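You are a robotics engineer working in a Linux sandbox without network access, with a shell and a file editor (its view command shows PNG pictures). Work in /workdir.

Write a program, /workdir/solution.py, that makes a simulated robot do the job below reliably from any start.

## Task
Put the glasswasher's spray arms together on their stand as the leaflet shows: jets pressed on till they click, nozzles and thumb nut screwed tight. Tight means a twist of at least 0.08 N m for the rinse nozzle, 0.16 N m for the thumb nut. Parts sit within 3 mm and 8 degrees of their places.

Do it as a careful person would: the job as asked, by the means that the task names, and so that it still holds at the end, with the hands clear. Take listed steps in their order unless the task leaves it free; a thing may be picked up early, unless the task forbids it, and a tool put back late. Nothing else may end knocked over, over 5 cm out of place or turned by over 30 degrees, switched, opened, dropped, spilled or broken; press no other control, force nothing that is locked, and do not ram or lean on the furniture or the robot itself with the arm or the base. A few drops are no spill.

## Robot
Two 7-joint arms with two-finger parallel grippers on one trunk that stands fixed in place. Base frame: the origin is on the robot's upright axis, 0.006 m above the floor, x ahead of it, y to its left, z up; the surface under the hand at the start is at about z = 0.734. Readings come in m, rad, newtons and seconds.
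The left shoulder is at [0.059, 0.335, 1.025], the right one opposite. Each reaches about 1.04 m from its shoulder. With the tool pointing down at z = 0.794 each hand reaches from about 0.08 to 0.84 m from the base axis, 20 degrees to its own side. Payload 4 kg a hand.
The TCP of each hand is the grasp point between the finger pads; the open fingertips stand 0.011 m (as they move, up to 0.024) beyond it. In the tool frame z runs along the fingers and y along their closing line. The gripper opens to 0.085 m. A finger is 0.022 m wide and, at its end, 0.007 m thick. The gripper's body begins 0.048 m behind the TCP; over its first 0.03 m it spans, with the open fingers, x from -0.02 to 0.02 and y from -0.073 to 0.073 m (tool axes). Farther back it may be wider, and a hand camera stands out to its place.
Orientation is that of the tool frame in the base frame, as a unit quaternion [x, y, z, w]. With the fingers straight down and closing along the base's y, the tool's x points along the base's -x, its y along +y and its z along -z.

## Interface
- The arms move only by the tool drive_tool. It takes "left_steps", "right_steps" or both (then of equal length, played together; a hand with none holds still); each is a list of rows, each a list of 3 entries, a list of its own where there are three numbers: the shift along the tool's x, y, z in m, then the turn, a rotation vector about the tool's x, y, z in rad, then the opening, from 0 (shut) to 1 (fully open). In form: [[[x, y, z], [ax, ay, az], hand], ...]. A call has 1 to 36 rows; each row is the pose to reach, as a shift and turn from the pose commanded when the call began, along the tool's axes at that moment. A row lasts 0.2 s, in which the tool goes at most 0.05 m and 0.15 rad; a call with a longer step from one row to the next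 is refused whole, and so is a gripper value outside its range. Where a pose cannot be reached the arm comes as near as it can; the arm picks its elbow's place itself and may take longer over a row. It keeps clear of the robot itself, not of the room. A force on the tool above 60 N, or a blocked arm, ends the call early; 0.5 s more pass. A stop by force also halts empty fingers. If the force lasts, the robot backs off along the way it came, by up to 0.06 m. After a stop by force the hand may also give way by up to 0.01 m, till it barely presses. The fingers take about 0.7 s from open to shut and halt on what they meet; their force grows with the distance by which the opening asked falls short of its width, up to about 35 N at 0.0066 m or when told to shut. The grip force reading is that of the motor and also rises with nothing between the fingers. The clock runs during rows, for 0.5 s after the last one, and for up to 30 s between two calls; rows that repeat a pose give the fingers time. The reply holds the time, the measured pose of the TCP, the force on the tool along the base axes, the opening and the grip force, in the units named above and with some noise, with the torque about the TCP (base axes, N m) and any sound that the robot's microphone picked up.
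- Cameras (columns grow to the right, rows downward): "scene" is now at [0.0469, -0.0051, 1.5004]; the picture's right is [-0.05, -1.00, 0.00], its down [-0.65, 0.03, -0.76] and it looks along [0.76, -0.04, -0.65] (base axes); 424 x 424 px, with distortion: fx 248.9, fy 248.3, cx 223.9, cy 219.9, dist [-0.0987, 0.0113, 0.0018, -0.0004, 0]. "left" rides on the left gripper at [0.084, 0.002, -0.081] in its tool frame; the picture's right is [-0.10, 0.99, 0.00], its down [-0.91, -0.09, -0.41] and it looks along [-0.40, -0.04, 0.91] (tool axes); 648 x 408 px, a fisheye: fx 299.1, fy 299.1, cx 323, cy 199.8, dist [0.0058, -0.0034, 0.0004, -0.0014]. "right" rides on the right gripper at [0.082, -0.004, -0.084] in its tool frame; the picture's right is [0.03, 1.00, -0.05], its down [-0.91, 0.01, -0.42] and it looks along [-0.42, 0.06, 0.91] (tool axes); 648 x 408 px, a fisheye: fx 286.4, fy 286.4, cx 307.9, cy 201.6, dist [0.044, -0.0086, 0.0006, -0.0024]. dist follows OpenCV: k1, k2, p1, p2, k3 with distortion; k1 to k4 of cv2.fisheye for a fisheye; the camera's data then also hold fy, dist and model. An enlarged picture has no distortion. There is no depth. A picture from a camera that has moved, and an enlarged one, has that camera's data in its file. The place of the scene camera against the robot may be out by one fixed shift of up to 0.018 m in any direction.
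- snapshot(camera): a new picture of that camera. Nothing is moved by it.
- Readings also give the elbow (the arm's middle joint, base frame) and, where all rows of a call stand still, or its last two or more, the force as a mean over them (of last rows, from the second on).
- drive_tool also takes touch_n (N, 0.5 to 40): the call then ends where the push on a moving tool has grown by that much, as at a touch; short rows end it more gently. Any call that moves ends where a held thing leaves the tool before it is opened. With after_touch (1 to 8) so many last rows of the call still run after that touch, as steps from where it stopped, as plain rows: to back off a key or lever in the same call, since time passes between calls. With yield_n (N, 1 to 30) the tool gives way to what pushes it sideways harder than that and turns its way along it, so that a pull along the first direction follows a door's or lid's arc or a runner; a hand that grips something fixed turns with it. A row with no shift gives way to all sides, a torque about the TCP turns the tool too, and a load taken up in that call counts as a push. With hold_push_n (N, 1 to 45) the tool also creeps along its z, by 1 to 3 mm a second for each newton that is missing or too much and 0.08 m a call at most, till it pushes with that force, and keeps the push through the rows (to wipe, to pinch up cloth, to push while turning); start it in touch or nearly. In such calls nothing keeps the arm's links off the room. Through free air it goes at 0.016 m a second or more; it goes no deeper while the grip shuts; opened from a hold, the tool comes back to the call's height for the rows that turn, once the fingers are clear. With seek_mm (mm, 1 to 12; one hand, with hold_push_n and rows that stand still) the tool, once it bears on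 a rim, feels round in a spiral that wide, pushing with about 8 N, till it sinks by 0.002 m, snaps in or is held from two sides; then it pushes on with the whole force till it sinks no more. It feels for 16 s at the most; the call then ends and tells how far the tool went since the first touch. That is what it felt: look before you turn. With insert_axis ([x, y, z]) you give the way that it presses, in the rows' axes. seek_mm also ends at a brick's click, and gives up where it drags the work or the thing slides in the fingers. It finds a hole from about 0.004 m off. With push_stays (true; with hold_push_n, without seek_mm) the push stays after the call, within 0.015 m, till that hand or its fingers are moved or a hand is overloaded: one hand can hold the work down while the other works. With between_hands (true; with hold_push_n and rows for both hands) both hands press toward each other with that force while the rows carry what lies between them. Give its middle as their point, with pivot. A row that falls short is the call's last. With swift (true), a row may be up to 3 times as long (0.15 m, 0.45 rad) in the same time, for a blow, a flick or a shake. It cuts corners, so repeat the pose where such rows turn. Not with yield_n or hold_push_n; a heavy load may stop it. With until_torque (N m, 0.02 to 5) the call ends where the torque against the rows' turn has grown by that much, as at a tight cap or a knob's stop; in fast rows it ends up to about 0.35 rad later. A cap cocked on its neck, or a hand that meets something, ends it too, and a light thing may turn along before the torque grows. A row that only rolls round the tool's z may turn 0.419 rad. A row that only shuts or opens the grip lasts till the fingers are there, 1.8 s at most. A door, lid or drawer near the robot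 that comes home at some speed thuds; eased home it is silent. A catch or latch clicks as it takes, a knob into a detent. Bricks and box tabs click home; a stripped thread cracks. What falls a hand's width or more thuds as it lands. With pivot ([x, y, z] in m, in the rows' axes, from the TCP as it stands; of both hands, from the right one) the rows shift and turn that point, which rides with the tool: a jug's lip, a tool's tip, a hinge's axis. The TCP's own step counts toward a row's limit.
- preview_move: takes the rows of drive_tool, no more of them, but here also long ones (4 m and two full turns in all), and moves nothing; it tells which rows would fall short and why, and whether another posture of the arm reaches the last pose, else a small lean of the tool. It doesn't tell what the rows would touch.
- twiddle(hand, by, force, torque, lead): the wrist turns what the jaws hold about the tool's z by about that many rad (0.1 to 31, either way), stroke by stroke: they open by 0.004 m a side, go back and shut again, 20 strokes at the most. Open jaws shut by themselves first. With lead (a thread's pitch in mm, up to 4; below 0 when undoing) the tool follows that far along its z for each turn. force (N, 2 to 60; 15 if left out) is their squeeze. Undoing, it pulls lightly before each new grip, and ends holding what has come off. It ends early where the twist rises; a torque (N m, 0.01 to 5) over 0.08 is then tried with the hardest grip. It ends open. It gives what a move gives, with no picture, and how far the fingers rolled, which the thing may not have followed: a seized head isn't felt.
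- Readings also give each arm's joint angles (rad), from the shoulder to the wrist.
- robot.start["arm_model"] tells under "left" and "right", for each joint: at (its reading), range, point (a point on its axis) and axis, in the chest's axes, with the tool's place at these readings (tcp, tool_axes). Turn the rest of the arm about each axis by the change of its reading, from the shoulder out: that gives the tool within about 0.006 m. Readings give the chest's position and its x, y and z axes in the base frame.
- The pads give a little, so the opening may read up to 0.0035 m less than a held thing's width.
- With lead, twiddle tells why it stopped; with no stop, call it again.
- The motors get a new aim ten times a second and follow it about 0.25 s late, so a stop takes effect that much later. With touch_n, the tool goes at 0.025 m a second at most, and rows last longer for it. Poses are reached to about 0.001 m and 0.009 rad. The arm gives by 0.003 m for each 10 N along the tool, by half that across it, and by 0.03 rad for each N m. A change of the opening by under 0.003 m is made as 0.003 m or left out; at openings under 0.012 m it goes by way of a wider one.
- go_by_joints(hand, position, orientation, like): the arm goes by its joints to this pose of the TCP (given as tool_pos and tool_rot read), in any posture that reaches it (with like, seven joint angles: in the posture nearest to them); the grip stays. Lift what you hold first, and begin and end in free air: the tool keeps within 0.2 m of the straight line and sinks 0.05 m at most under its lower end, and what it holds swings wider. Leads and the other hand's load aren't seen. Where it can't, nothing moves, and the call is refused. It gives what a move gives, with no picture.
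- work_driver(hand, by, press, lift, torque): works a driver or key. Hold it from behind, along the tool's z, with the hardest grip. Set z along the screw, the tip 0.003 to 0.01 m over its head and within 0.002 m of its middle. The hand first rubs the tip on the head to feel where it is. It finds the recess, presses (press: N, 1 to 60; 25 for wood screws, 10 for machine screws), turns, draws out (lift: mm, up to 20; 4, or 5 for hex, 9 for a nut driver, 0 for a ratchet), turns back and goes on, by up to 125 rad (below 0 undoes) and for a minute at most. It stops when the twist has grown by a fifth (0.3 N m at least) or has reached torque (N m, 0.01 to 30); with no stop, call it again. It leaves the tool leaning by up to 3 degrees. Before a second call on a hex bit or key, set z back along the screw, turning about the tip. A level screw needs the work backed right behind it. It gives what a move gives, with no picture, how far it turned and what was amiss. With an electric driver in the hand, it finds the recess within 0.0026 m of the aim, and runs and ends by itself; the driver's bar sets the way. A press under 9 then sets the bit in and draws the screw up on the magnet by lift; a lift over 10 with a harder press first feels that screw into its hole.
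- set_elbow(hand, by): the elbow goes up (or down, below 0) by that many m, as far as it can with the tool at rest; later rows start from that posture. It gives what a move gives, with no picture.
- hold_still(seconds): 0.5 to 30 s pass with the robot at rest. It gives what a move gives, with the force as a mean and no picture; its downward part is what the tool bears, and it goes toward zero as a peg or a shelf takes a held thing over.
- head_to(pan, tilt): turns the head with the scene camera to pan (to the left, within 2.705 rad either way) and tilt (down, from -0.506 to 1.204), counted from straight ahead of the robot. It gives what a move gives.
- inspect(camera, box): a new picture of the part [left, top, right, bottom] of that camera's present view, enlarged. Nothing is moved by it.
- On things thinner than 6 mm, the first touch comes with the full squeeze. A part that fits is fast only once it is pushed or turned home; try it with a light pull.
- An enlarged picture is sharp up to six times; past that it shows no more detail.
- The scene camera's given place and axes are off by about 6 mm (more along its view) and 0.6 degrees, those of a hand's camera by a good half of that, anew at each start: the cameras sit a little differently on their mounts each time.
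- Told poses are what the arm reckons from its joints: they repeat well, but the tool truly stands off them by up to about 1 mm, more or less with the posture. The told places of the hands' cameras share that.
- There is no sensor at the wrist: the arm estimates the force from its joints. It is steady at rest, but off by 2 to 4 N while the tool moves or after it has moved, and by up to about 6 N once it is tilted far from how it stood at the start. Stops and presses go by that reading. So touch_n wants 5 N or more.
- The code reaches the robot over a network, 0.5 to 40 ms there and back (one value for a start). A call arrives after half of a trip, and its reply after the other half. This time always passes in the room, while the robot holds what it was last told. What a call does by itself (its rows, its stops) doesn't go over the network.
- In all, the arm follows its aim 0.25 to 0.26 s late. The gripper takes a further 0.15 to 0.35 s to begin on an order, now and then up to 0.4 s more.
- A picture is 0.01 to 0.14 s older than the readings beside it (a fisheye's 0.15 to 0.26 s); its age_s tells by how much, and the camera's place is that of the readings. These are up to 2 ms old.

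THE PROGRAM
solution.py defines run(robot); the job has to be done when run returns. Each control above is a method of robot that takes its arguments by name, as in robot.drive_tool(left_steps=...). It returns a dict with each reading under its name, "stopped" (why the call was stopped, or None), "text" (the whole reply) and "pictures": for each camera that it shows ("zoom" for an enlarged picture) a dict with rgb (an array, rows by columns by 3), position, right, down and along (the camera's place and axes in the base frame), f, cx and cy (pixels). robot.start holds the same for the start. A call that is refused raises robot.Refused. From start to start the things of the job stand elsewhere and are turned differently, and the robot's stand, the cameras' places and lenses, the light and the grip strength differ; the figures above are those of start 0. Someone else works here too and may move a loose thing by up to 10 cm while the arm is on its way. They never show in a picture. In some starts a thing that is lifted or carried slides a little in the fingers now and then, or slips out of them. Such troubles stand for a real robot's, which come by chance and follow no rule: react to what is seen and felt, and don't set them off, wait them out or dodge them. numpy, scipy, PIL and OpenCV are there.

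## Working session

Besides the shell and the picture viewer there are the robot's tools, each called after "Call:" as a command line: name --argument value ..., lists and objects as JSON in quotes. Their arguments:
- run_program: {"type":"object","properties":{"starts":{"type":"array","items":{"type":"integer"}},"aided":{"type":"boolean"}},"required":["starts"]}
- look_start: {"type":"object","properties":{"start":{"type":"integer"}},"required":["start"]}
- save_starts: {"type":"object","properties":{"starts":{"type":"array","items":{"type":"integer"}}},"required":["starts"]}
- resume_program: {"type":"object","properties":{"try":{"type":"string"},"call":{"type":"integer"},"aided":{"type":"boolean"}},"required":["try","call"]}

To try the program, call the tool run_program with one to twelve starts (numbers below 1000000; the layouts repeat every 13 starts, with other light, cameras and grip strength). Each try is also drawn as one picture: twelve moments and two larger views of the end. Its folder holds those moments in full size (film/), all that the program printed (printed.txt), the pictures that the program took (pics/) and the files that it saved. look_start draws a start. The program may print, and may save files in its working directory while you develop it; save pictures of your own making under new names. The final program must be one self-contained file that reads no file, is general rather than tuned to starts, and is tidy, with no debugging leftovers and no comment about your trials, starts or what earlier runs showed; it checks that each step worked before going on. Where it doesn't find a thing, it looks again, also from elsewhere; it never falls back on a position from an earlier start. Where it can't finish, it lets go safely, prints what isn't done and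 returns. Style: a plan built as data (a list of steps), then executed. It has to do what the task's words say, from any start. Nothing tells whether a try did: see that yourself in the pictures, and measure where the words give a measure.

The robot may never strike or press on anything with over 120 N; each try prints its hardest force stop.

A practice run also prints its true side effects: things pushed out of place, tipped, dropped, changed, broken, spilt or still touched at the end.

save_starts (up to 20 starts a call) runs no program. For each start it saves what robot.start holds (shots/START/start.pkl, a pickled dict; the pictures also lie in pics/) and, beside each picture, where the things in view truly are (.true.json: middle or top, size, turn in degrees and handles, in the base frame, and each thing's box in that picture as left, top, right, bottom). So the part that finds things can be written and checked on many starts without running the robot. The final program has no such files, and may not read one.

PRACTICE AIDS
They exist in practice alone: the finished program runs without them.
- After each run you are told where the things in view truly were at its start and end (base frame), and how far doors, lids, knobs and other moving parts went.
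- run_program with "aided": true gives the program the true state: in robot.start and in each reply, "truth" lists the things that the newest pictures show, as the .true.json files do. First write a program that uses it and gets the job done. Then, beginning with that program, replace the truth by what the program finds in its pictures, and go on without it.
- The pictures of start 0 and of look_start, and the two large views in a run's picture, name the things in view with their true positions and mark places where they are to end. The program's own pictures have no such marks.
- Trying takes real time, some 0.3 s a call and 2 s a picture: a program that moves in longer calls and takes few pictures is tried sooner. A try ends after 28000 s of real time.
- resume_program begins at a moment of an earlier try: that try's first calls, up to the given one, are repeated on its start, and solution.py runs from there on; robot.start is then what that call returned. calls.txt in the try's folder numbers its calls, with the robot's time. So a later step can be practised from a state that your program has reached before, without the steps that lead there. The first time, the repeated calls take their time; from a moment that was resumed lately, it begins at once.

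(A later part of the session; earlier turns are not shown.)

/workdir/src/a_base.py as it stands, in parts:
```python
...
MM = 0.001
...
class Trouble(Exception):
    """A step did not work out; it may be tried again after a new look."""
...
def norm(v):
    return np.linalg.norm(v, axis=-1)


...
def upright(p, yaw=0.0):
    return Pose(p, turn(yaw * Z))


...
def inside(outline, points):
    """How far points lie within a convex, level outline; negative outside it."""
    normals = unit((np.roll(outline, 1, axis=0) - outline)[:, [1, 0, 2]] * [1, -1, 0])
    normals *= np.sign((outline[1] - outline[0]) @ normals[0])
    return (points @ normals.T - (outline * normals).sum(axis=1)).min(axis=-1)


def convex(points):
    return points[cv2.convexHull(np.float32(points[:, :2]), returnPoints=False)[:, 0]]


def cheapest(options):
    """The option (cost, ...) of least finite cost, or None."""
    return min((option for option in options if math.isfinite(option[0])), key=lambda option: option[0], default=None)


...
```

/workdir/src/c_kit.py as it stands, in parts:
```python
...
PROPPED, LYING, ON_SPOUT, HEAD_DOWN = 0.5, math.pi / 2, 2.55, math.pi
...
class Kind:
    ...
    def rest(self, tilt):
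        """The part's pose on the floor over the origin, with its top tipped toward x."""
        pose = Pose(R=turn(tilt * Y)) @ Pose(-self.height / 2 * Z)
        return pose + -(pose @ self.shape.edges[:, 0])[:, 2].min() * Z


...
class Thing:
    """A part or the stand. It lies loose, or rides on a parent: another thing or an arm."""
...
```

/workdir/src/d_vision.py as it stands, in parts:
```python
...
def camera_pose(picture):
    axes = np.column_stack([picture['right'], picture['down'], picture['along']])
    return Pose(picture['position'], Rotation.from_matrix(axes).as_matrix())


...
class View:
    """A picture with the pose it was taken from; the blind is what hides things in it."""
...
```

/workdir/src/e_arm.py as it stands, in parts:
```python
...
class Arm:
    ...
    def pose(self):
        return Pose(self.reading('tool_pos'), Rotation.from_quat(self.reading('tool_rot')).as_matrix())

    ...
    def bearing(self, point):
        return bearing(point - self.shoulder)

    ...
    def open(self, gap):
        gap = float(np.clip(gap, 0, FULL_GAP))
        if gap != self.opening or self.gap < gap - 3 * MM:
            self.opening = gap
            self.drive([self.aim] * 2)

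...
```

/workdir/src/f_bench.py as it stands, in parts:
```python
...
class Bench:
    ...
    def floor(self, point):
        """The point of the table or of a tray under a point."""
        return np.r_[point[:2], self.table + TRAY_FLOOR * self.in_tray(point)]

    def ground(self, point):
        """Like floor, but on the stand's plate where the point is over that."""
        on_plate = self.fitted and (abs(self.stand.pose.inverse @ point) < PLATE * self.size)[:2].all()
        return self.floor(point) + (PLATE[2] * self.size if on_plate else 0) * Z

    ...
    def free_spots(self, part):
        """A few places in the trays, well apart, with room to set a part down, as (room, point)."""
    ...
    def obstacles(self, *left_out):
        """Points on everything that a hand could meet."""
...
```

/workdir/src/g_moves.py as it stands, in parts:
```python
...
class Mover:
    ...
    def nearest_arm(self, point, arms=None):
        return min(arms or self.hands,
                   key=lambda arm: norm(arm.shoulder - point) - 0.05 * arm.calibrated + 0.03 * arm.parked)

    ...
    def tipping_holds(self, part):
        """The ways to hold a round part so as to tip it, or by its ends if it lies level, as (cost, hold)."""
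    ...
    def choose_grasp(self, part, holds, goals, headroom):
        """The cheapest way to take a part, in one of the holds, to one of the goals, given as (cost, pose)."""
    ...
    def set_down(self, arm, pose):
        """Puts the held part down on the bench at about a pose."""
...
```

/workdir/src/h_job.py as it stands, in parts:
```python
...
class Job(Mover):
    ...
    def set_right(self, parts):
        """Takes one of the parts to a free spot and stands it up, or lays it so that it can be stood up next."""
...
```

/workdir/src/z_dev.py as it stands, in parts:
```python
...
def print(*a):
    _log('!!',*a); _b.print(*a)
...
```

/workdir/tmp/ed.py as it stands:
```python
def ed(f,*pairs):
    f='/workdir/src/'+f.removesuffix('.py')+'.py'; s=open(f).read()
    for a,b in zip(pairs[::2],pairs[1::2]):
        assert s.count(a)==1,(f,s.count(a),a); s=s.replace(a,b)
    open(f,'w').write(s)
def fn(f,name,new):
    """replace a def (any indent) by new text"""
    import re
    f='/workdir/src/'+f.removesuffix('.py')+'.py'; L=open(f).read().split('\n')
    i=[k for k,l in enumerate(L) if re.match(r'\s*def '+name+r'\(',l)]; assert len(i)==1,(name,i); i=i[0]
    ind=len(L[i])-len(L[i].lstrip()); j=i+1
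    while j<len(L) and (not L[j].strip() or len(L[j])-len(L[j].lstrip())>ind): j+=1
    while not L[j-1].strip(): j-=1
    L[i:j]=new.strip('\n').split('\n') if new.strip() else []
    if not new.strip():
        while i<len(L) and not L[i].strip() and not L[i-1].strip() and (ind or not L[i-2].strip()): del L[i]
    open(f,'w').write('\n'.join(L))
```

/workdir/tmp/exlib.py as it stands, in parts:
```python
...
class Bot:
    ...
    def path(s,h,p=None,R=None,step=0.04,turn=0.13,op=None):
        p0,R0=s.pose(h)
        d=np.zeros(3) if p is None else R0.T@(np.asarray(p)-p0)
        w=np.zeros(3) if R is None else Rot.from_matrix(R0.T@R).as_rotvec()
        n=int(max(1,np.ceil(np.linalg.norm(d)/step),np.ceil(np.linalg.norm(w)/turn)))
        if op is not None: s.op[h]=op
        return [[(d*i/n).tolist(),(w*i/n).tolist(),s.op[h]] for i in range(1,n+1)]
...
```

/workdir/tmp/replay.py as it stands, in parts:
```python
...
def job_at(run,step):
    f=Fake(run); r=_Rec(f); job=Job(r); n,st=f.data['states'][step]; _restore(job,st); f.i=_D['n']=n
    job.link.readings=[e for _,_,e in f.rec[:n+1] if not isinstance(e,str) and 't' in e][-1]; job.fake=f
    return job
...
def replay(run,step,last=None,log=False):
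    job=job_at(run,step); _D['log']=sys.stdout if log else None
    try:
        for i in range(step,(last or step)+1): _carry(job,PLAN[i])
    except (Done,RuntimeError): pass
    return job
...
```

View /workdir/runs/042_start47/film.png

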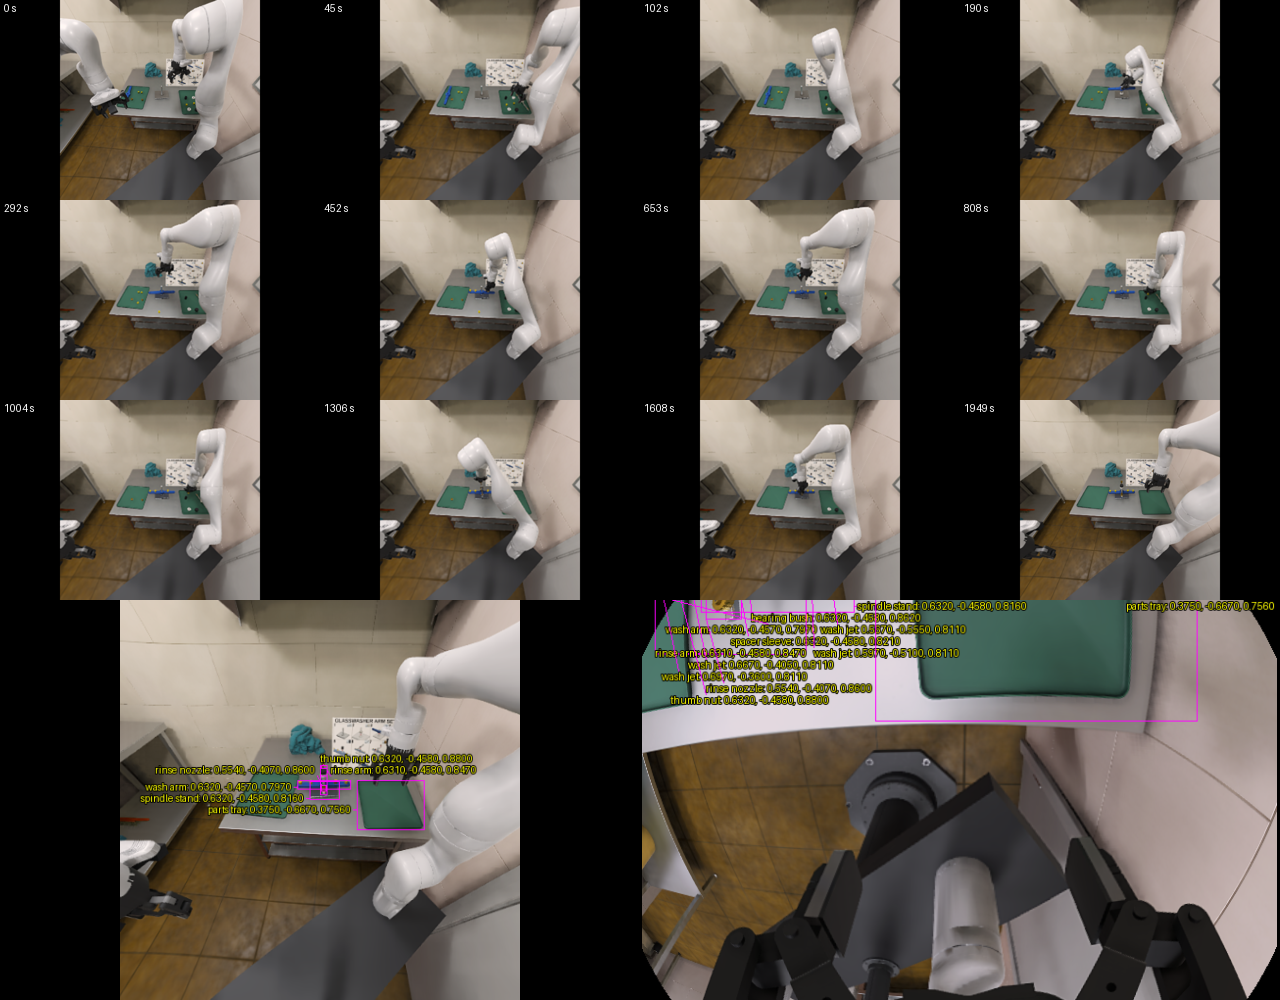

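```bash
cd /workdir && cp -r src old/src_042 && cp solution.py old/solution_042.py; head -30 runs/042_start47/calls.txt | cut -c1-200; ls runs/042_start47/pics | wc -l; ls runs/042_start47/pics | head -20; cat tmp/v.py; cat tmp/replay.py
```

```text
1 0.0 s snapshot
2 5.0 s drive_tool
3 6.4 s go_by_joints
4 7.5 s go_by_joints
5 9.2 s drive_tool
6 16.6 s go_by_joints
7 16.6 s snapshot
8 20.3 s drive_tool
9 20.3 s snapshot
10 21.7 s drive_tool
11 21.7 s snapshot
12 23.0 s drive_tool
13 23.0 s snapshot
14 23.1 s inspect
15 27.2 s go_by_joints
16 28.5 s drive_tool
17 28.5 s inspect
18 30.0 s go_by_joints
19 31.3 s drive_tool
20 31.3 s inspect
21 38.6 s go_by_joints
22 39.9 s drive_tool
23 39.9 s inspect
24 45.2 s go_by_joints
25 46.5 s drive_tool
26 46.5 s inspect
27 48.0 s go_by_joints
28 49.4 s drive_tool
29 49.4 s inspect
30 52.9 s go_by_joints
484
000_left.json
000_left.png
000_right.json
000_right.png
000_scene.json
000_scene.png
001_scene.json
001_scene.png
009_scene.json
009_scene.png
011_right.json
011_right.png
014_right.json
014_right.png
016_right.json
016_right.png
017_zoom.json
017_zoom.png
021_zoom.json
021_zoom.png
"""v.py run:call,call ... -> tmp/a.png"""
exec(open('/workdir/tmp/replay.py').read())
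ims=[]
for a in sys.argv[3:]:
    run,cs=a.split(':'); f=Fake(run)
    for c in cs.split(','):
        im=list(f.get(int(c))['pictures'].values())[0]['rgb'].copy(); cv2.putText(im,run[9:]+'#'+c,(5,40),0,1.3,(255,0,0),3); ims.append(im)
mont(ims,int(sys.argv[1]),int(sys.argv[2]),'/workdir/tmp/a.png')
"""exec after setting RUN; gives replay(hooks) which reruns the current src on recorded replies"""
exec(open('/workdir/tmp/dev.py').read())
exec(compile(open('/workdir/src/z_dev.py').read(),'z_dev','exec'))
import builtins,io,os
print=builtins.print
from PIL import Image
class Done(BaseException): pass
class Fake:
    class Refused(Exception): pass
    def __init__(s,run,skip=0):
        s.d=f'/workdir/runs/{run}' if os.path.isdir(f'/workdir/runs/{run}') else sorted(glob.glob(f'/workdir/runs/{run}*'))[-1]; s.data=pickle.load(open(s.d+'/rec.pkl','rb')); s.rec=s.data['rec']
        files=sorted(glob.glob(s.d+'/pics/*.png'),key=lambda f:int(os.path.basename(f).split('_')[0])); s.files={}
        n0=len(s.rec[0][2]['pictures']); 
        for f in files[:n0]: s.files[0,f.split('_')[-1][:-4]]=f
        it=iter(files[n0:])
        for i,(n,kw,e) in enumerate(s.rec):
            if i and not isinstance(e,str):
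                for c in e['pictures']: s.files[i,c]=next(it,None)
        s.start=s.get(0); s.i=0
    def get(s,i):
        e=dict(s.rec[i][2]); e['pictures']={c:dict(p,rgb=np.array(Image.open(s.files[i,c]).convert('RGB'))) for c,p in e['pictures'].items()}; return e
    def __getattr__(s,name):
        def f(**kw):
            s.i+=1
            if s.i>=len(s.rec) or s.rec[s.i][0]!=name: print('replay diverges at',s.i,name,s.i<len(s.rec) and s.rec[s.i][0]); raise Done
            if isinstance(s.rec[s.i][2],str): raise s.Refused(s.rec[s.i][2])
            return s.get(s.i)
        return f
def job_at(run,step):
    f=Fake(run); r=_Rec(f); job=Job(r); n,st=f.data['states'][step]; _restore(job,st); f.i=_D['n']=n
    job.link.readings=[e for _,_,e in f.rec[:n+1] if not isinstance(e,str) and 't' in e][-1]; job.fake=f
    return job
CALLS=[]
_s2=search
def search(views,shape,*a,**k):
    r=_s2(views,shape,*a,**k); CALLS.append(dict(n=_D['n'],who=sys._getframe(1).f_code.co_name,views=views,shape=shape,a=a,k=k,r=r)); return r
def replay(run,step,last=None,log=False):
    job=job_at(run,step); _D['log']=sys.stdout if log else None
    try:
        for i in range(step,(last or step)+1): _carry(job,PLAN[i])
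    except (Done,RuntimeError): pass
    return job
def show(calls,cols=3,size=500,k=1,up=2):
    mont([draw(v,[(c['shape'],p) for _,p in c['r'][:k]],up=up) for c in calls for v in c['views']],cols,size,'/workdir/tmp/a.png')
```

```bash
cd /workdir && cat tmp/mont.py; cat tmp/dev.py | head -40; python3 tmp/mont.py tmp/a.png 2 640 runs/042_start47/pics/009_scene.png runs/042_start47/pics/011_right.png runs/042_start47/pics/014_right.png runs/042_start47/pics/016_right.png; cat runs/042_start47/pics/011_right.json | head -c 900
```

```text
import sys,numpy as np
from PIL import Image,ImageDraw
def mont(files,cols,size,out):
    ims=[]
    for f in files:
        im=Image.open(f).convert('RGB') if isinstance(f,str) else Image.fromarray(f)
        k=size/max(im.size); im=im.resize((int(im.size[0]*k),int(im.size[1]*k)),Image.LANCZOS)
        if isinstance(f,str): ImageDraw.Draw(im).text((2,2),f.replace('runs/','').replace('/pics','')[:-4],fill=(255,0,255))
        ims.append(im)
    H=max(i.size[1] for i in ims)
    rows=(len(ims)+cols-1)//cols
    M=Image.new('RGB',(cols*size,rows*H))
    for i,im in enumerate(ims): M.paste(im,((i%cols)*size,(i//cols)*H))
    M.save(out)
if __name__=='__main__':
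    mont(sys.argv[4:],int(sys.argv[2]),int(sys.argv[3]),sys.argv[1])
import glob,pickle,sys,time
sys.path.insert(0,'/workdir/tmp')
from mont import mont
for _f in sorted(glob.glob('/workdir/src/[a-y]_*.py')): exec(compile(open(_f).read(),_f,'exec'))
np.set_printoptions(precision=4,suppress=True,linewidth=180)
def draw(view,items,crop=True,up=1):
    im=np.ascontiguousarray(view.raw if hasattr(view,'raw') else view.rgb).astype(np.uint8); im=cv2.resize(im,None,fx=up,fy=up,interpolation=cv2.INTER_CUBIC); allp=[]
    for k,(sh,po) in enumerate(items):
        px=(view.trace(sh,po)[1]+0.5)*up-0.5; allp+=list(px)
        for u,v in px: cv2.circle(im,(int(round(u*16)),int(round(v*16))),16,[(255,0,0),(255,0,255),(0,255,255),(255,128,0)][k%4],-1,cv2.LINE_AA,4)
    if crop and allp:
        a=np.array(allp); c=(a.min(0)+a.max(0))/2; h=(a.max(0)-a.min(0)).max()/2+20
        im=cv2.getRectSubPix(im,(int(2*h),int(2*h)),tuple(map(float,c)))
    return im
def truth(e,name,near=None):
    c=[t for t in e['truth'] if t['name']==name]
    if near is not None: c.sort(key=lambda t:np.linalg.norm(np.array(t['centre'])[:2]-near[:2]))
    t=c[0]; return upright([*t['centre'][:2],t['foot_top_z'][0]],np.radians(t['yaw']))
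def toolpose(e):
    r=e['read']; h=e['cam']; return Pose(r[h+'_tool_pos'],Rotation.from_quat(r[h+'_tool_rot']).as_matrix())
{"position": [0.3797, -0.7019, 1.1344], "right": [-0.7953, -0.6062, 0.0017], "down": [-0.5874, 0.7713, 0.2452], "along": [-0.15, 0.194, -0.9695], "f": 322.5, "cx": 323.0, "cy": 206.2, "fy": 322.5, "dist": [-0.0116, -0.0024, 0.003, -0.0008], "model": "fisheye", "age_s": 0.18}
```

View /workdir/tmp/a.png

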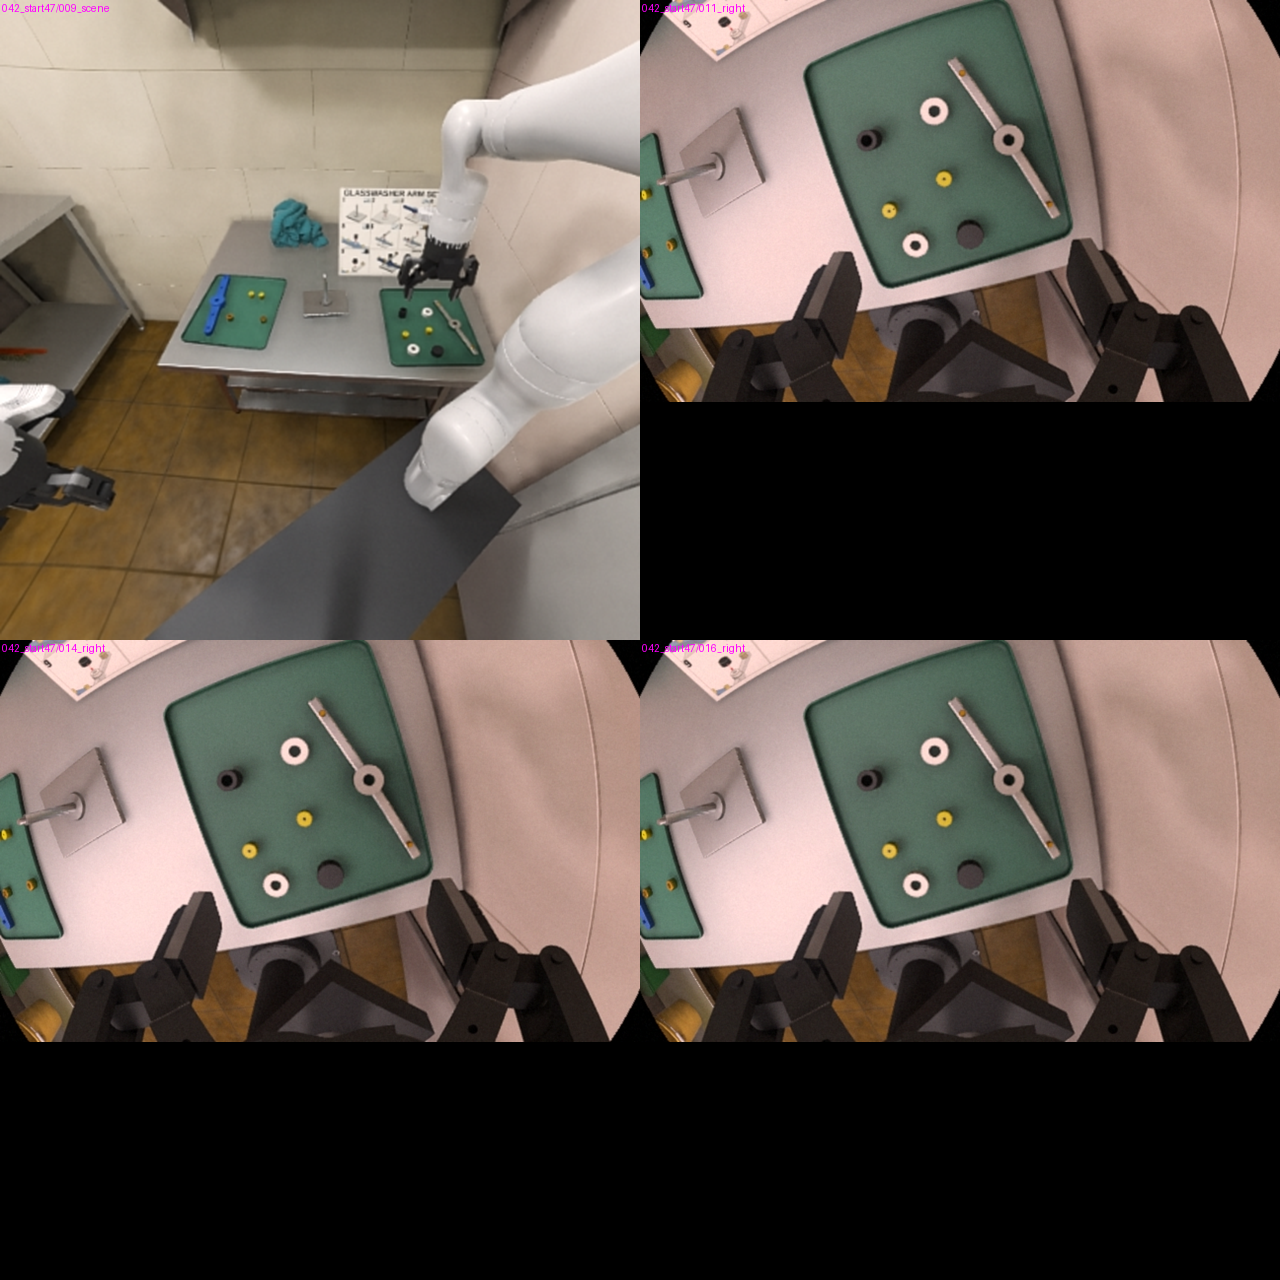

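```bash
cd /workdir && cat > tmp/c1.py <<'E'
exec(open('/workdir/tmp/dev.py').read())
import json,os
from PIL import Image
def load(f):
    p=json.load(open(f[:-4]+'.json')); p['rgb']=np.array(Image.open(f).convert('RGB')); return p
for d in sorted(glob.glob('runs/03[38]_*')+glob.glob('runs/04[12]_*')):
    out=[]
    for side in('right','left'):
        fs=[f for f in sorted(glob.glob(d+f'/pics/*_{side}.png'),key=lambda f:int(os.path.basename(f).split('_')[0])) if '/000_' not in f][:1]
        for f in fs:
            p=load(f); v=View(p,camera_pose(p)); L=np.log(v.rgb+6)
            c=np.median(L[90:200,270:370].reshape(-1,3),axis=0)
            g=v.rgb[...,1]; m=(v.rgb.max(axis=2)<245)&(g>np.percentile(g,70)); w=np.median((L-L[...,1:2])[m],axis=0)
            out.append(f'{side[0]} tray g-r {c[1]-c[0]:.2f} g-b {c[1]-c[2]:.2f} | bright g-r {-w[0]:.2f} g-b {-w[2]:.2f}')
    print(d[5:],' || '.join(out))
E
python3 tmp/c1.py
```

```text
033_start14 r tray g-r 0.36 g-b 0.17 | bright g-r -0.03 g-b -0.04 || l tray g-r 0.38 g-b 0.09 | bright g-r 0.02 g-b 0.00
033_start16 r tray g-r 0.42 g-b 0.19 | bright g-r 0.01 g-b 0.04 || l tray g-r 0.38 g-b 0.19 | bright g-r 0.05 g-b 0.09
033_start18 r tray g-r 0.49 g-b 0.21 | bright g-r 0.06 g-b 0.06 || l tray g-r 0.37 g-b 0.09 | bright g-r 0.01 g-b 0.00
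033_start23 r tray g-r 0.38 g-b 0.19 | bright g-r 0.01 g-b 0.01
033_start25 r tray g-r 0.29 g-b 0.22 | bright g-r -0.08 g-b 0.06 || l tray g-r 0.29 g-b 0.09 | bright g-r -0.03 g-b -0.02
033_start26 r tray g-r -0.14 g-b 0.04 | bright g-r -0.06 g-b -0.04 || l tray g-r 0.37 g-b 0.17 | bright g-r 0.34 g-b 0.16
038_start15 r tray g-r 0.32 g-b 0.22 | bright g-r 0.01 g-b 0.13 || l tray g-r 0.31 g-b 0.21 | bright g-r -0.03 g-b 0.11
038_start17 r tray g-r 0.39 g-b 0.24 | bright g-r 0.03 g-b 0.10 || l tray g-r 0.30 g-b 0.08 | bright g-r 0.01 g-b 0.03
038_start19 r tray g-r 0.43 g-b 0.25 | bright g-r 0.00 g-b 0.05 || l tray g-r 0.27 g-b 0.18 | bright g-r -0.04 g-b 0.01
038_start20 r tray g-r 0.37 g-b 0.16 | bright g-r 0.05 g-b 0.06 || l tray g-r 0.36 g-b 0.06 | bright g-r 0.01 g-b -0.04
038_start21 r tray g-r 0.42 g-b 0.34 | bright g-r -0.05 g-b 0.23
038_start22 r tray g-r 0.45 g-b 0.13 | bright g-r 0.05 g-b -0.01
038_start24 r tray g-r 0.35 g-b 0.18 | bright g-r -0.04 g-b 0.04 || l tray g-r 0.31 g-b 0.13 | bright g-r 0.03 g-b 0.08
038_start25 r tray g-r 0.29 g-b 0.22 | bright g-r -0.08 g-b 0.06 || l tray g-r 0.29 g-b 0.09 | bright g-r -0.03 g-b -0.02
041_start27 r tray g-r 0.37 g-b 0.23 | bright g-r -0.05 g-b 0.02 || l tray g-r 0.27 g-b 0.08 | bright g-r -0.02 g-b 0.01
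041_start28 r tray g-r 0.40 g-b 0.21 | bright g-r 0.00 g-b 0.05 || l tray g-r 0.45 g-b 0.17 | bright g-r 0.12 g-b 0.04
041_start29 r tray g-r 0.34 g-b 0.14 | bright g-r 0.02 g-b -0.03 || l tray g-r 0.27 g-b 0.14 | bright g-r -0.02 g-b 0.00
041_start30 r tray g-r 0.36 g-b 0.14 | bright g-r -0.07 g-b 0.08 || l tray g-r 0.38 g-b 0.10 | bright g-r 0.04 g-b 0.04
041_start31 r tray g-r 0.38 g-b 0.32 | bright g-r -0.04 g-b 0.16 || l tray g-r 0.46 g-b 0.13 | bright g-r 0.07 g-b -0.01
041_start32 r tray g-r 0.45 g-b 0.26 | bright g-r 0.00 g-b 0.07 || l tray g-r 0.49 g-b 0.18 | bright g-r 0.12 g-b 0.04
041_start34 r tray g-r 0.37 g-b 0.20 | bright g-r 0.02 g-b 0.01
041_start35 r tray g-r 0.46 g-b 0.16 | bright g-r 0.00 g-b 0.01
041_start36 r tray g-r 0.52 g-b 0.15 | bright g-r 0.07 g-b 0.06
041_start37 r tray g-r 0.39 g-b 0.31 | bright g-r 0.06 g-b 0.26 || l tray g-r 0.23 g-b 0.22 | bright g-r -0.03 g-b 0.13
041_start38 r tray g-r 0.32 g-b 0.16 | bright g-r -0.07 g-b 0.12 || l tray g-r 0.41 g-b 0.24 | bright g-r 0.04 g-b 0.09
041_start39 r tray g-r 0.43 g-b 0.16 | bright g-r 0.03 g-b 0.01 || l tray g-r 0.44 g-b 0.17 | bright g-r 0.09 g-b 0.08
042_start40 r tray g-r 0.39 g-b 0.14 | bright g-r 0.01 g-b -0.03 || l tray g-r 0.38 g-b 0.12 | bright g-r 0.06 g-b 0.01
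042_start41 r tray g-r 0.40 g-b 0.22 | bright g-r -0.04 g-b 0.01 || l tray g-r 0.39 g-b 0.07 | bright g-r 0.07 g-b -0.00
042_start42 r tray g-r 0.41 g-b 0.28 | bright g-r -0.01 g-b 0.10 || l tray g-r 0.36 g-b 0.16 | bright g-r 0.02 g-b 0.01
042_start43 r tray g-r 0.46 g-b 0.21 | bright g-r 0.06 g-b 0.03 || l tray g-r 0.41 g-b 0.09 | bright g-r 0.01 g-b 0.01
042_start44 r tray g-r 0.38 g-b 0.16 | bright g-r 0.02 g-b 0.02 || l tray g-r 0.46 g-b 0.15 | bright g-r 0.12 g-b 0.10
042_start45 r tray g-r 0.33 g-b 0.11 | bright g-r -0.04 g-b -0.02 || l tray g-r 0.47 g-b 0.11 | bright g-r -0.01 g-b -0.01
042_start46 r tray g-r 0.35 g-b 0.21 | bright g-r -0.06 g-b -0.00 || l tray g-r 0.41 g-b 0.24 | bright g-r 0.05 g-b 0.04
042_start47 r tray g-r 0.19 g-b 0.13 | bright g-r -0.18 g-b 0.06
042_start48 r tray g-r 0.34 g-b 0.17 | bright g-r 0.02 g-b 0.00
042_start49 r tray g-r 0.47 g-b 0.25 | bright g-r 0.04 g-b 0.08
042_start50 r tray g-r 0.36 g-b 0.14 | bright g-r 0.00 g-b -0.01 || l tray g-r 0.34 g-b 0.16 | bright g-r -0.01 g-b 0.06
042_start51 r tray g-r 0.48 g-b 0.36 | bright g-r 0.01 g-b 0.11 || l tray g-r 0.53 g-b 0.18 | bright g-r 0.08 g-b -0.00
```

```bash
cd /workdir && cat > tmp/pt.py <<'E'
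"""pt.py rundir t0 t1 -> picture files with call number and time"""
import sys,glob,os
def pics(d):
    fs=sorted(glob.glob(d+'/pics/*.png'),key=lambda f:int(os.path.basename(f).split('_')[0]))[3:]
    cs=[l.split() for l in open(d+'/calls.txt')]; cs=[c for c in cs if c[3] in('snapshot','inspect')]
    return [(int(c[0]),float(c[1]),f) for c,f in zip(cs,fs)]
if __name__=='__main__':
    for n,t,f in pics(sys.argv[1]):
        if float(sys.argv[2])<=t<=float(sys.argv[3]): print(n,t,f)
E
python3 tmp/pt.py runs/042_start47 200 1250 | awk '{split($3,a,"/"); printf "%s:%s:%s ", $1,$2,a[4]}' | sed 's/_zoom.png//g; s/.png//g'
```

```text
112:205.5:137 118:221.3:144 128:241.3:156 131:245.4:159_right 132:245.4:160 133:246.0:161 134:246.1:162 137:251.0:166_right 138:251.1:167 139:251.4:168 142:258.3:171 152:277.4:183 155:282.1:186_right 156:282.1:187 157:282.7:188 160:287.8:191_right 161:287.8:192 162:288.4:193 165:292.2:197 166:292.5:198 170:301.1:202 176:311.1:209 178:313.2:211 194:335.1:228 197:340.7:231 203:352.2:238 205:354.7:240 222:376.0:258 227:388.0:264 239:416.0:277_right 240:416.0:278 241:416.3:279 244:422.6:282 250:435.1:289 252:437.4:291 268:458.4:308 273:469.9:313 284:496.1:325_right 285:496.2:326 286:496.5:327 287:497.0:328 290:502.3:332_right 291:502.3:333 292:502.7:334 293:503.2:335 297:514.6:339 308:536.3:351_right 309:536.4:352 310:536.7:353 311:537.2:354 314:542.4:357_right 315:542.4:358 316:542.7:359 320:553.5:363 331:575.7:375_right 332:575.7:376 333:576.0:377 334:576.6:378 337:581.9:381_right 338:582.0:382 342:593.2:387 353:615.0:398_right 354:615.0:399 355:615.4:400 356:615.9:401 359:621.2:405_right 360:621.2:406 361:621.5:407 365:632.7:411 379:656.9:426 382:660.7:429_right 383:660.8:430 384:661.3:431 385:661.4:432 386:661.9:433 389:667.1:436_right 390:667.2:437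 391:667.5:438 395:678.6:442 406:699.8:454_right 407:699.8:455 408:700.1:456 409:700.7:457 412:706.0:460_right 413:706.0:461 417:717.2:465 428:738.4:477_right 429:738.4:478 430:738.7:479 431:739.2:480 434:744.5:483_right 435:744.5:484 439:755.4:488 450:777.2:500_right 451:777.2:501 452:777.5:502 453:778.0:503 456:783.3:506_right 457:783.4:507 458:783.7:508 462:795.0:512 473:816.6:524_right 474:816.6:525 475:816.9:526 476:817.4:527 479:822.6:530_right 480:822.6:531 484:833.8:535 498:857.9:550 501:861.8:553_right 502:861.9:554 503:862.4:555 504:862.5:556 505:863.1:557 508:868.2:560_right 509:868.2:561 510:868.5:562 511:869.1:563 515:880.4:567 526:901.8:579_right 527:901.8:580 528:902.1:581 529:902.6:582 532:907.9:585_right 533:908.0:586 537:919.0:590 548:940.6:601_right 549:940.7:602 550:941.0:603 551:941.5:604 554:946.6:607_right 555:946.6:608 559:957.7:613 570:979.5:624_right 571:979.5:625 572:979.8:626 573:980.3:627 576:985.4:630_right 577:985.5:631 578:985.8:632 582:997.2:636 593:1019.2:648_right 594:1019.2:649 595:1019.5:650 596:1020.0:651 599:1027.1:654_right 600:1027.2:655 601:1027.5:656 605:1037.8:660 619:1063.7:675 622:1067.7:678_right 623:1067.7:679 624:1069.9:680 625:1070.0:681 626:1070.1:682 627:1070.3:683 628:1070.8:684 629:1071.3:685 632:1076.9:688_right 633:1077.0:689 634:1077.2:690 638:1086.3:694 668:1146.3:725_right 669:1146.3:726 670:1146.6:727 673:1153.4:730 679:1163.9:736 681:1166.3:738 698:1189.1:756 703:1201.1:761 709:1213.2:767 711:1215.7:769 721:1239.3:780 726:1248.9:785 
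```

```bash
cd /workdir && P=runs/042_start47/pics; python3 tmp/mont.py tmp/a.png 6 230 $(for n in 334 335 339 353 354 363 377 378 387 400 401 411 426 432 433 442 456 465 479 488 502 512 535 550 567 590 613 636 660 675 690 694 727 730; do echo $P/${n}_zoom.png; done) $P/351_right.png $P/654_right.png
```

```text
(no output)
```

View /workdir/tmp/a.png

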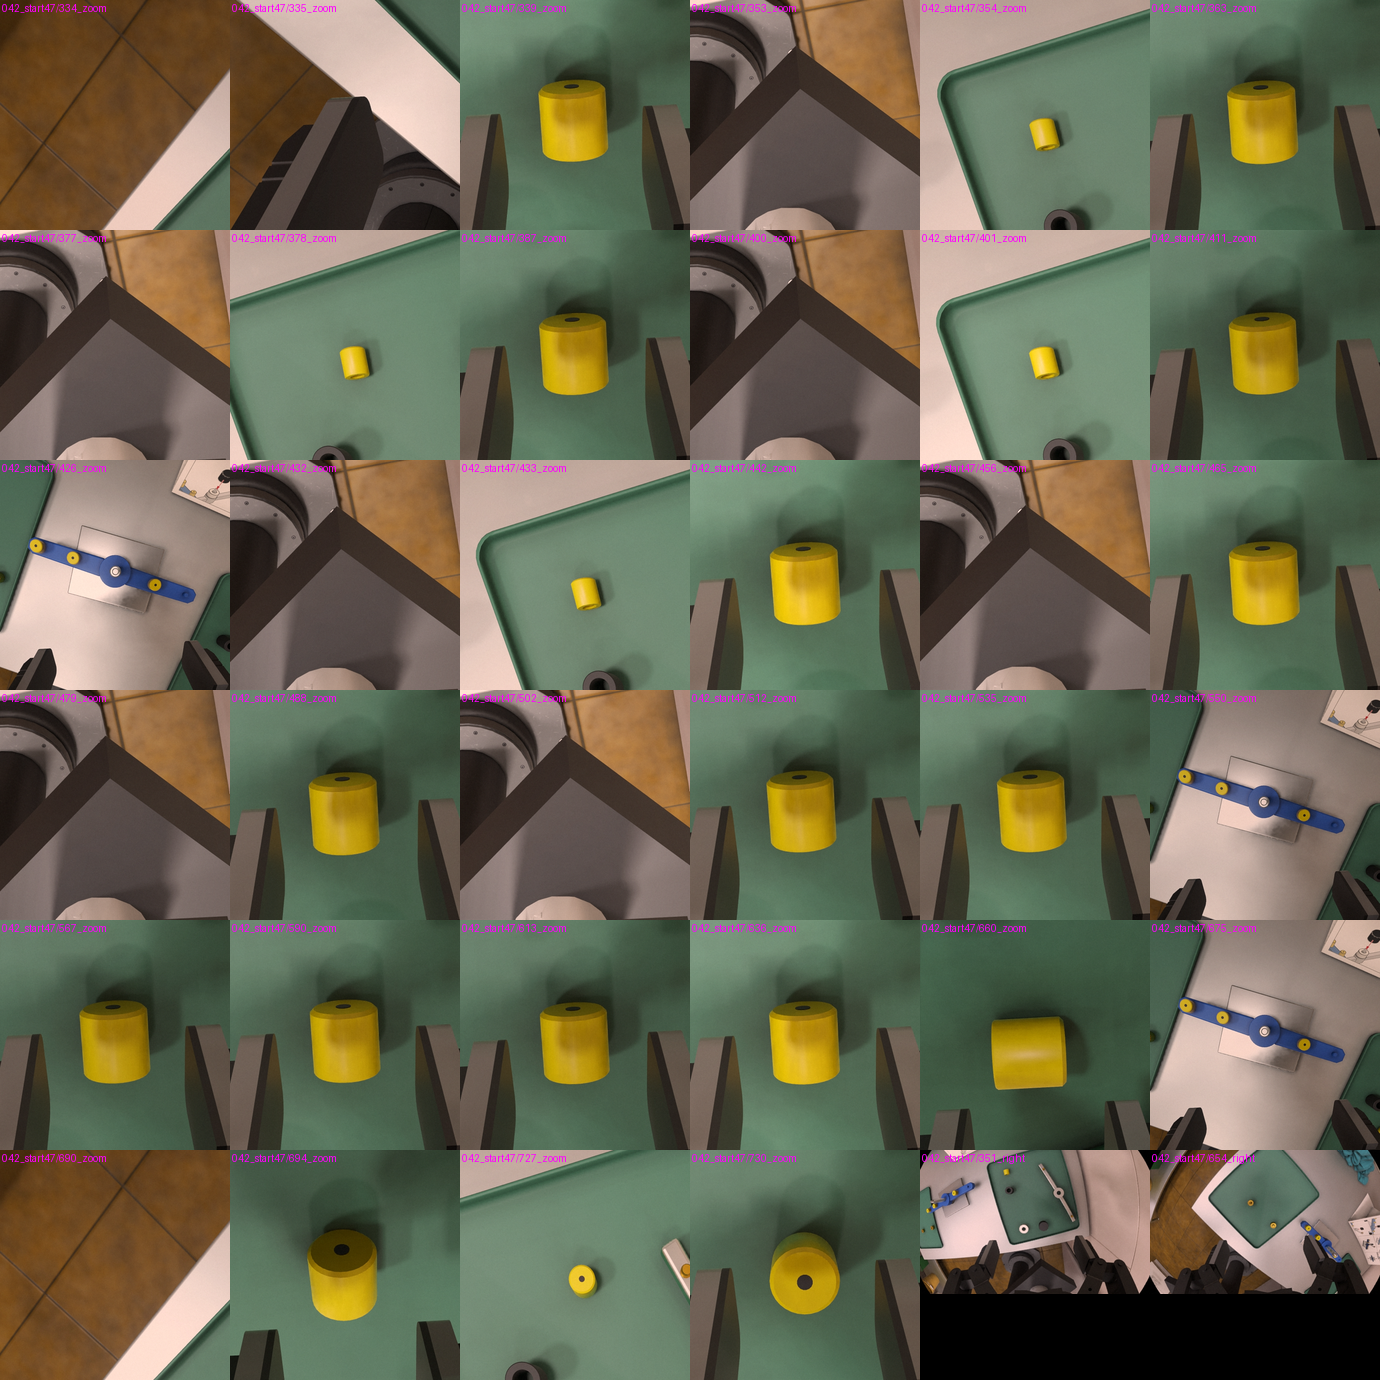

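```bash
cd /workdir; nproc; cat > tmp/r5.py <<'E'
exec(open('/workdir/tmp/replay.py').read())
import random
from multiprocessing import Pool
class Picked(Exception): pass
def one(a):
    run,step,name,seed=a
    job=job_at(run,step); b=job.bench; rng=np.random.default_rng(seed); kind=b.kit[name]
    b.loose.remove(next(p for p in b.loose if p.kind is kind))
    area=convex(np.vstack(b.trays)); obs=b.obstacles()
    while True:
        p=area.mean(0)+rng.uniform(-.5,.5,3)*[1,1,0]
        if inside(area,p)>0 and norm((obs-p)[:,:2]).min()>.03: break
    tilt=rng.choice([t for t in kind.tilts if t!=PROPPED]+[LYING]*3)
    part=Thing(kind,upright(b.ground(p),rng.uniform(-3.2,3.2))@kind.rest(tilt)); b.loose.append(part); out=[]
    def pick(g): raise Picked(g)
    job.pick=pick; t0=time.time(); ok=False
    for k in range(5):
        try: job.set_right([part])
        except Picked as e:
            g=e.args[0]; A,B=g.start@g.hold.pose,g.goal@g.hold.pose; L=lambda p:math.asin(p.R[2,0]); T=math.acos(min(1,g.goal.R[2,2]))
            d=lambda p:norm((p.p-g.arm.shoulder)[:2])
            out.append(f'[{g.cost:.0f} {g.arm.side[0]} d {d(A):.2f}>{d(B):.2f} L {L(A):.1f}>{L(B):.1f} t {part.tilt:.1f}>{T:.1f}]')
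            if T<0.5: ok=True; break
            part.pose=upright(b.floor(g.goal@(kind.height/2*Z)),bearing(g.goal.R[:,2]))@kind.rest(LYING)
        except Trouble as e: out.append('NONE d=%.2f'%min(norm((p-a.shoulder)[:2]) for a in job.hands)); break
    return ok,len(out),f'{run[9:]} {name} {ok} {time.time()-t0:.0f}s '+' '.join(out[:3])
if __name__=='__main__':
    runs=sorted(os.path.basename(d) for d in glob.glob('runs/041_*')); N=int(sys.argv[1])
    jobs=[(r,s,n,1000*i+100*j+k) for i,r in enumerate(runs) for j,(s,n) in enumerate([(7,'jet'),(12,'nozzle'),(10,'sleeve'),(16,'bush'),(17,'nut')]) for k in range(N)]
    with Pool(int(os.cpu_count())) as P: R=P.map(one,jobs,1)
    pickle.dump(R,open('tmp/r5.pkl','wb'))
    import collections; print(collections.Counter((ok,n) for ok,n,_ in R))
    for ok,n,s in R:
        if not ok or n>2: print(s)
E
OMP_NUM_THREADS=1 OPENBLAS_NUM_THREADS=1 timeout 570 python3 tmp/r5.py 1
```

```text
2
Counter({(True, 1): 34, (True, 2): 20, (False, 1): 3, (False, 5): 3})
27 bush False 0s NONE d=0.81
28 nozzle False 0s NONE d=0.84
34 jet False 3s [48 r d 0.56>0.54 L 0.3>0.3 t 1.6>1.6] [47 r d 0.54>0.54 L 0.3>0.3 t 1.6>1.6] [47 r d 0.54>0.54 L 0.3>0.3 t 1.6>1.6]
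35 jet False 3s [49 r d 0.55>0.54 L 0.3>0.3 t 1.6>1.6] [48 r d 0.54>0.54 L 0.3>0.3 t 1.6>1.6] [48 r d 0.54>0.54 L 0.3>0.3 t 1.6>1.6]
36 jet False 0s NONE d=0.66
36 nut False 4s [51 r d 0.46>0.53 L -0.7>0.7 t 3.1>1.8] [46 r d 0.55>0.55 L 0.0>0.0 t 1.6>1.6] [46 r d 0.55>0.55 L 0.0>0.0 t 1.6>1.6]
```

```bash
cd /workdir && python3 - <<'E'
import sys; sys.path.insert(0,'tmp')
from ed import *
fn('h_job','set_right','''
    def places_for(self, part, count):
        """The free spots for a part, each with so many headings from straight outward on, as (cost, pose)."""
        return [(norm(spot - part.pose.p) / 0.15 + (50 * MM / room) ** 2,
                 upright(spot, self.nearest_arm(spot).bearing(spot) + 2 * math.pi * i / count))
                for room, spot in self.bench.free_spots(part) for i in range(count)]

    def tipping_grasp(self, part, places, tilt):
        """The cheapest way to take a part to one of the places and let it settle there at a tilt."""
        goals = [(cost + 30 * short ** 2, place @ part.kind.rest(tilt + short))
                 for cost, place in places for short in (0, 0.2, 0.37)]
        return self.choose_grasp(part, self.tipping_holds(part), goals, 30 * MM)

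    def standing_up(self, part):
        return self.tipping_grasp(part, self.places_for(part, 8), 0)

    def laying_ready(self, part):
        """The cheapest way to lay a part so that it can be stood up from there."""
        here, places = part.pose, []
        for cost, place in self.places_for(part, 2):
            part.pose = place @ part.kind.rest(LYING)
            places.append((cost + self.standing_up(part).cost, place))
        part.pose = here
        return self.tipping_grasp(part, places, LYING)

    def set_right(self, parts):
        """Takes one of the parts to a free spot and stands it up, or lays it so that it can be stood up next."""
        bench = self.bench
        grasp = cheapest(map(self.standing_up, parts)) or cheapest(map(self.laying_ready, parts))
        if not grasp:
            bench.loose = []
            raise Trouble('no hand can get at the part')
        self.pick(grasp)
        self.set_down(grasp.arm, grasp.goal)
        bench.loose.remove(grasp.part)
''')
E
sed -i "s/out.append('NONE d=%.2f'%min(norm((p-a.shoulder)\[:2\]) for a in job.hands))/out.append('NONE d=%.2f tilt %.1f yaw %.1f stand %s tray %.3f area %.3f'%(min(norm((p-a.shoulder)[:2]) for a in job.hands),part.tilt,wrap(bearing(part.pose.R[:,2])-job.nearest_arm(p).bearing(p)),(b.stand.pose.inverse@p).round(3),max(inside(t,p) for t in b.trays),inside(area,p)))/" tmp/r5.py
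OMP_NUM_THREADS=1 OPENBLAS_NUM_THREADS=1 timeout 570 python3 tmp/r5.py 3; python3 -c "
import pickle
for ok,n,s in pickle.load(open('/workdir/tmp/r5.pkl','rb'))[::9]: print(s)"
```

```text
27 jet True 1s [16 r d 0.72>0.57 L 0.7>-0.5 t 1.6>0.4]
28 nut True 1s [11 l d 0.61>0.54 L 0.7>-0.7 t 1.6>0.2]
30 bush True 1s [14 r d 0.50>0.66 L 0.7>-0.7 t 1.6>0.2]
32 sleeve True 2s [53 l d 0.77>0.68 L 0.5>0.5 t 1.6>1.6] [11 l d 0.67>0.68 L 0.9>-0.7 t 1.6>0.0]
35 nozzle True 0s [14 r d 0.74>0.67 L 0.9>-0.5 t 1.6>0.2]
37 jet True 1s [50 l d 0.70>0.66 L 0.0>0.0 t 1.6>1.6] [13 l d 0.64>0.58 L 0.7>-0.7 t 1.6>0.2]
38 nut True 1s [51 l d 0.68>0.63 L 0.0>0.0 t 1.6>1.6] [11 l d 0.62>0.63 L 0.7>-0.7 t 1.6>0.2]
```

```bash
cd /workdir && pkill -f tmp/r5.py; python3 - <<'E'
import sys; sys.path.insert(0,'tmp')
from ed import *
fn('h_job','laying_ready','''
    def laying_ready(self, part):
        """The cheapest way to lay a part at a place where it can then be stood up."""
        here, places = part.pose, []
        for cost, place in self.places_for(part, 2):
            part.pose = place @ part.kind.rest(LYING)
            places.append((cost + self.tipping_grasp(part, [(0, place)], 0).cost, place))
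        part.pose = here
        return self.tipping_grasp(part, places, LYING)
''')
E
rm tmp/r5.pkl; OMP_NUM_THREADS=1 OPENBLAS_NUM_THREADS=1 timeout 570 python3 tmp/r5.py 1; python3 -c "
import pickle
for ok,n,s in pickle.load(open('/workdir/tmp/r5.pkl','rb'))[::3]: print(s)"
```

```text
Counter({(True, 1): 34, (True, 2): 21, (False, 1): 5})
27 bush False 11s NONE d=0.81 tilt 1.6 yaw 1.2 stand [ 0.056 -0.095  0.015] tray -0.118 area 0.037
28 nozzle False 15s NONE d=0.84 tilt 1.6 yaw 2.7 stand [ 0.062 -0.139  0.015] tray -0.049 area 0.067
35 nut False 6s NONE d=0.35 tilt 1.6 yaw -2.8 stand [-0.173  0.067  0.015] tray -0.062 area 0.038
36 jet False 4s NONE d=0.66 tilt 1.6 yaw -2.6 stand [-0.179 -0.04   0.015] tray -0.045 area 0.005
36 nut False 6s NONE d=0.46 tilt 3.1 yaw -1.6 stand [-0.275  0.289  0.015] tray 0.037 area 0.037
27 jet True 1s [16 r d 0.72>0.57 L 0.7>-0.5 t 1.6>0.4]
27 bush False 11s NONE d=0.81 tilt 1.6 yaw 1.2 stand [ 0.056 -0.095  0.015] tray -0.118 area 0.037
28 nozzle False 15s NONE d=0.84 tilt 1.6 yaw 2.7 stand [ 0.062 -0.139  0.015] tray -0.049 area 0.067
28 nut True 1s [11 l d 0.61>0.54 L 0.7>-0.7 t 1.6>0.2]
29 sleeve True 1s [11 r d 0.57>0.54 L 0.9>-0.7 t 1.6>0.0]
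30 jet True 13s [28 r d 0.61>0.58 L -0.5>0.9 t 3.1>1.8] [14 r d 0.61>0.55 L -0.3>0.9 t 1.6>0.4]
30 bush True 2s [14 r d 0.50>0.66 L 0.7>-0.7 t 1.6>0.2]
31 nozzle True 1s [14 l d 0.66>0.63 L -0.3>0.9 t 1.6>0.4]
31 nut True 17s [26 r d 0.70>0.56 L -0.7>0.7 t 3.1>1.8] [11 r d 0.58>0.62 L -0.3>0.9 t 1.6>0.4]
32 sleeve True 15s [26 l d 0.77>0.61 L 0.5>0.5 t 1.6>1.6] [10 l d 0.60>0.61 L 0.9>-0.7 t 1.6>0.0]
34 jet True 5s [31 r d 0.56>0.64 L 0.0>0.0 t 1.6>1.6] [13 r d 0.62>0.64 L 0.9>-0.5 t 1.6>0.2]
34 bush True 1s [14 r d 0.73>0.66 L 1.1>-0.3 t 1.6>0.2]
35 nozzle True 0s [14 r d 0.74>0.67 L 0.9>-0.5 t 1.6>0.2]
35 nut False 6s NONE d=0.35 tilt 1.6 yaw -2.8 stand [-0.173  0.067  0.015] tray -0.062 area 0.038
36 sleeve True 0s [14 r d 0.75>0.68 L 0.9>-0.7 t 1.6>0.0]
37 jet True 9s [24 l d 0.70>0.57 L 0.3>0.3 t 1.6>1.6] [13 l d 0.59>0.57 L -0.3>0.9 t 1.6>0.4]
37 bush True 1s [13 r d 0.57>0.53 L 0.7>-0.7 t 1.6>0.2]
38 nozzle True 1s [13 l d 0.67>0.61 L -0.5>0.9 t 1.6>0.2]
38 nut True 16s [24 l d 0.68>0.63 L 0.0>0.0 t 1.6>1.6] [11 l d 0.62>0.63 L 0.7>-0.7 t 1.6>0.2]
39 sleeve True 1s [13 l d 0.69>0.60 L 0.7>-0.7 t 1.6>0.2]
```

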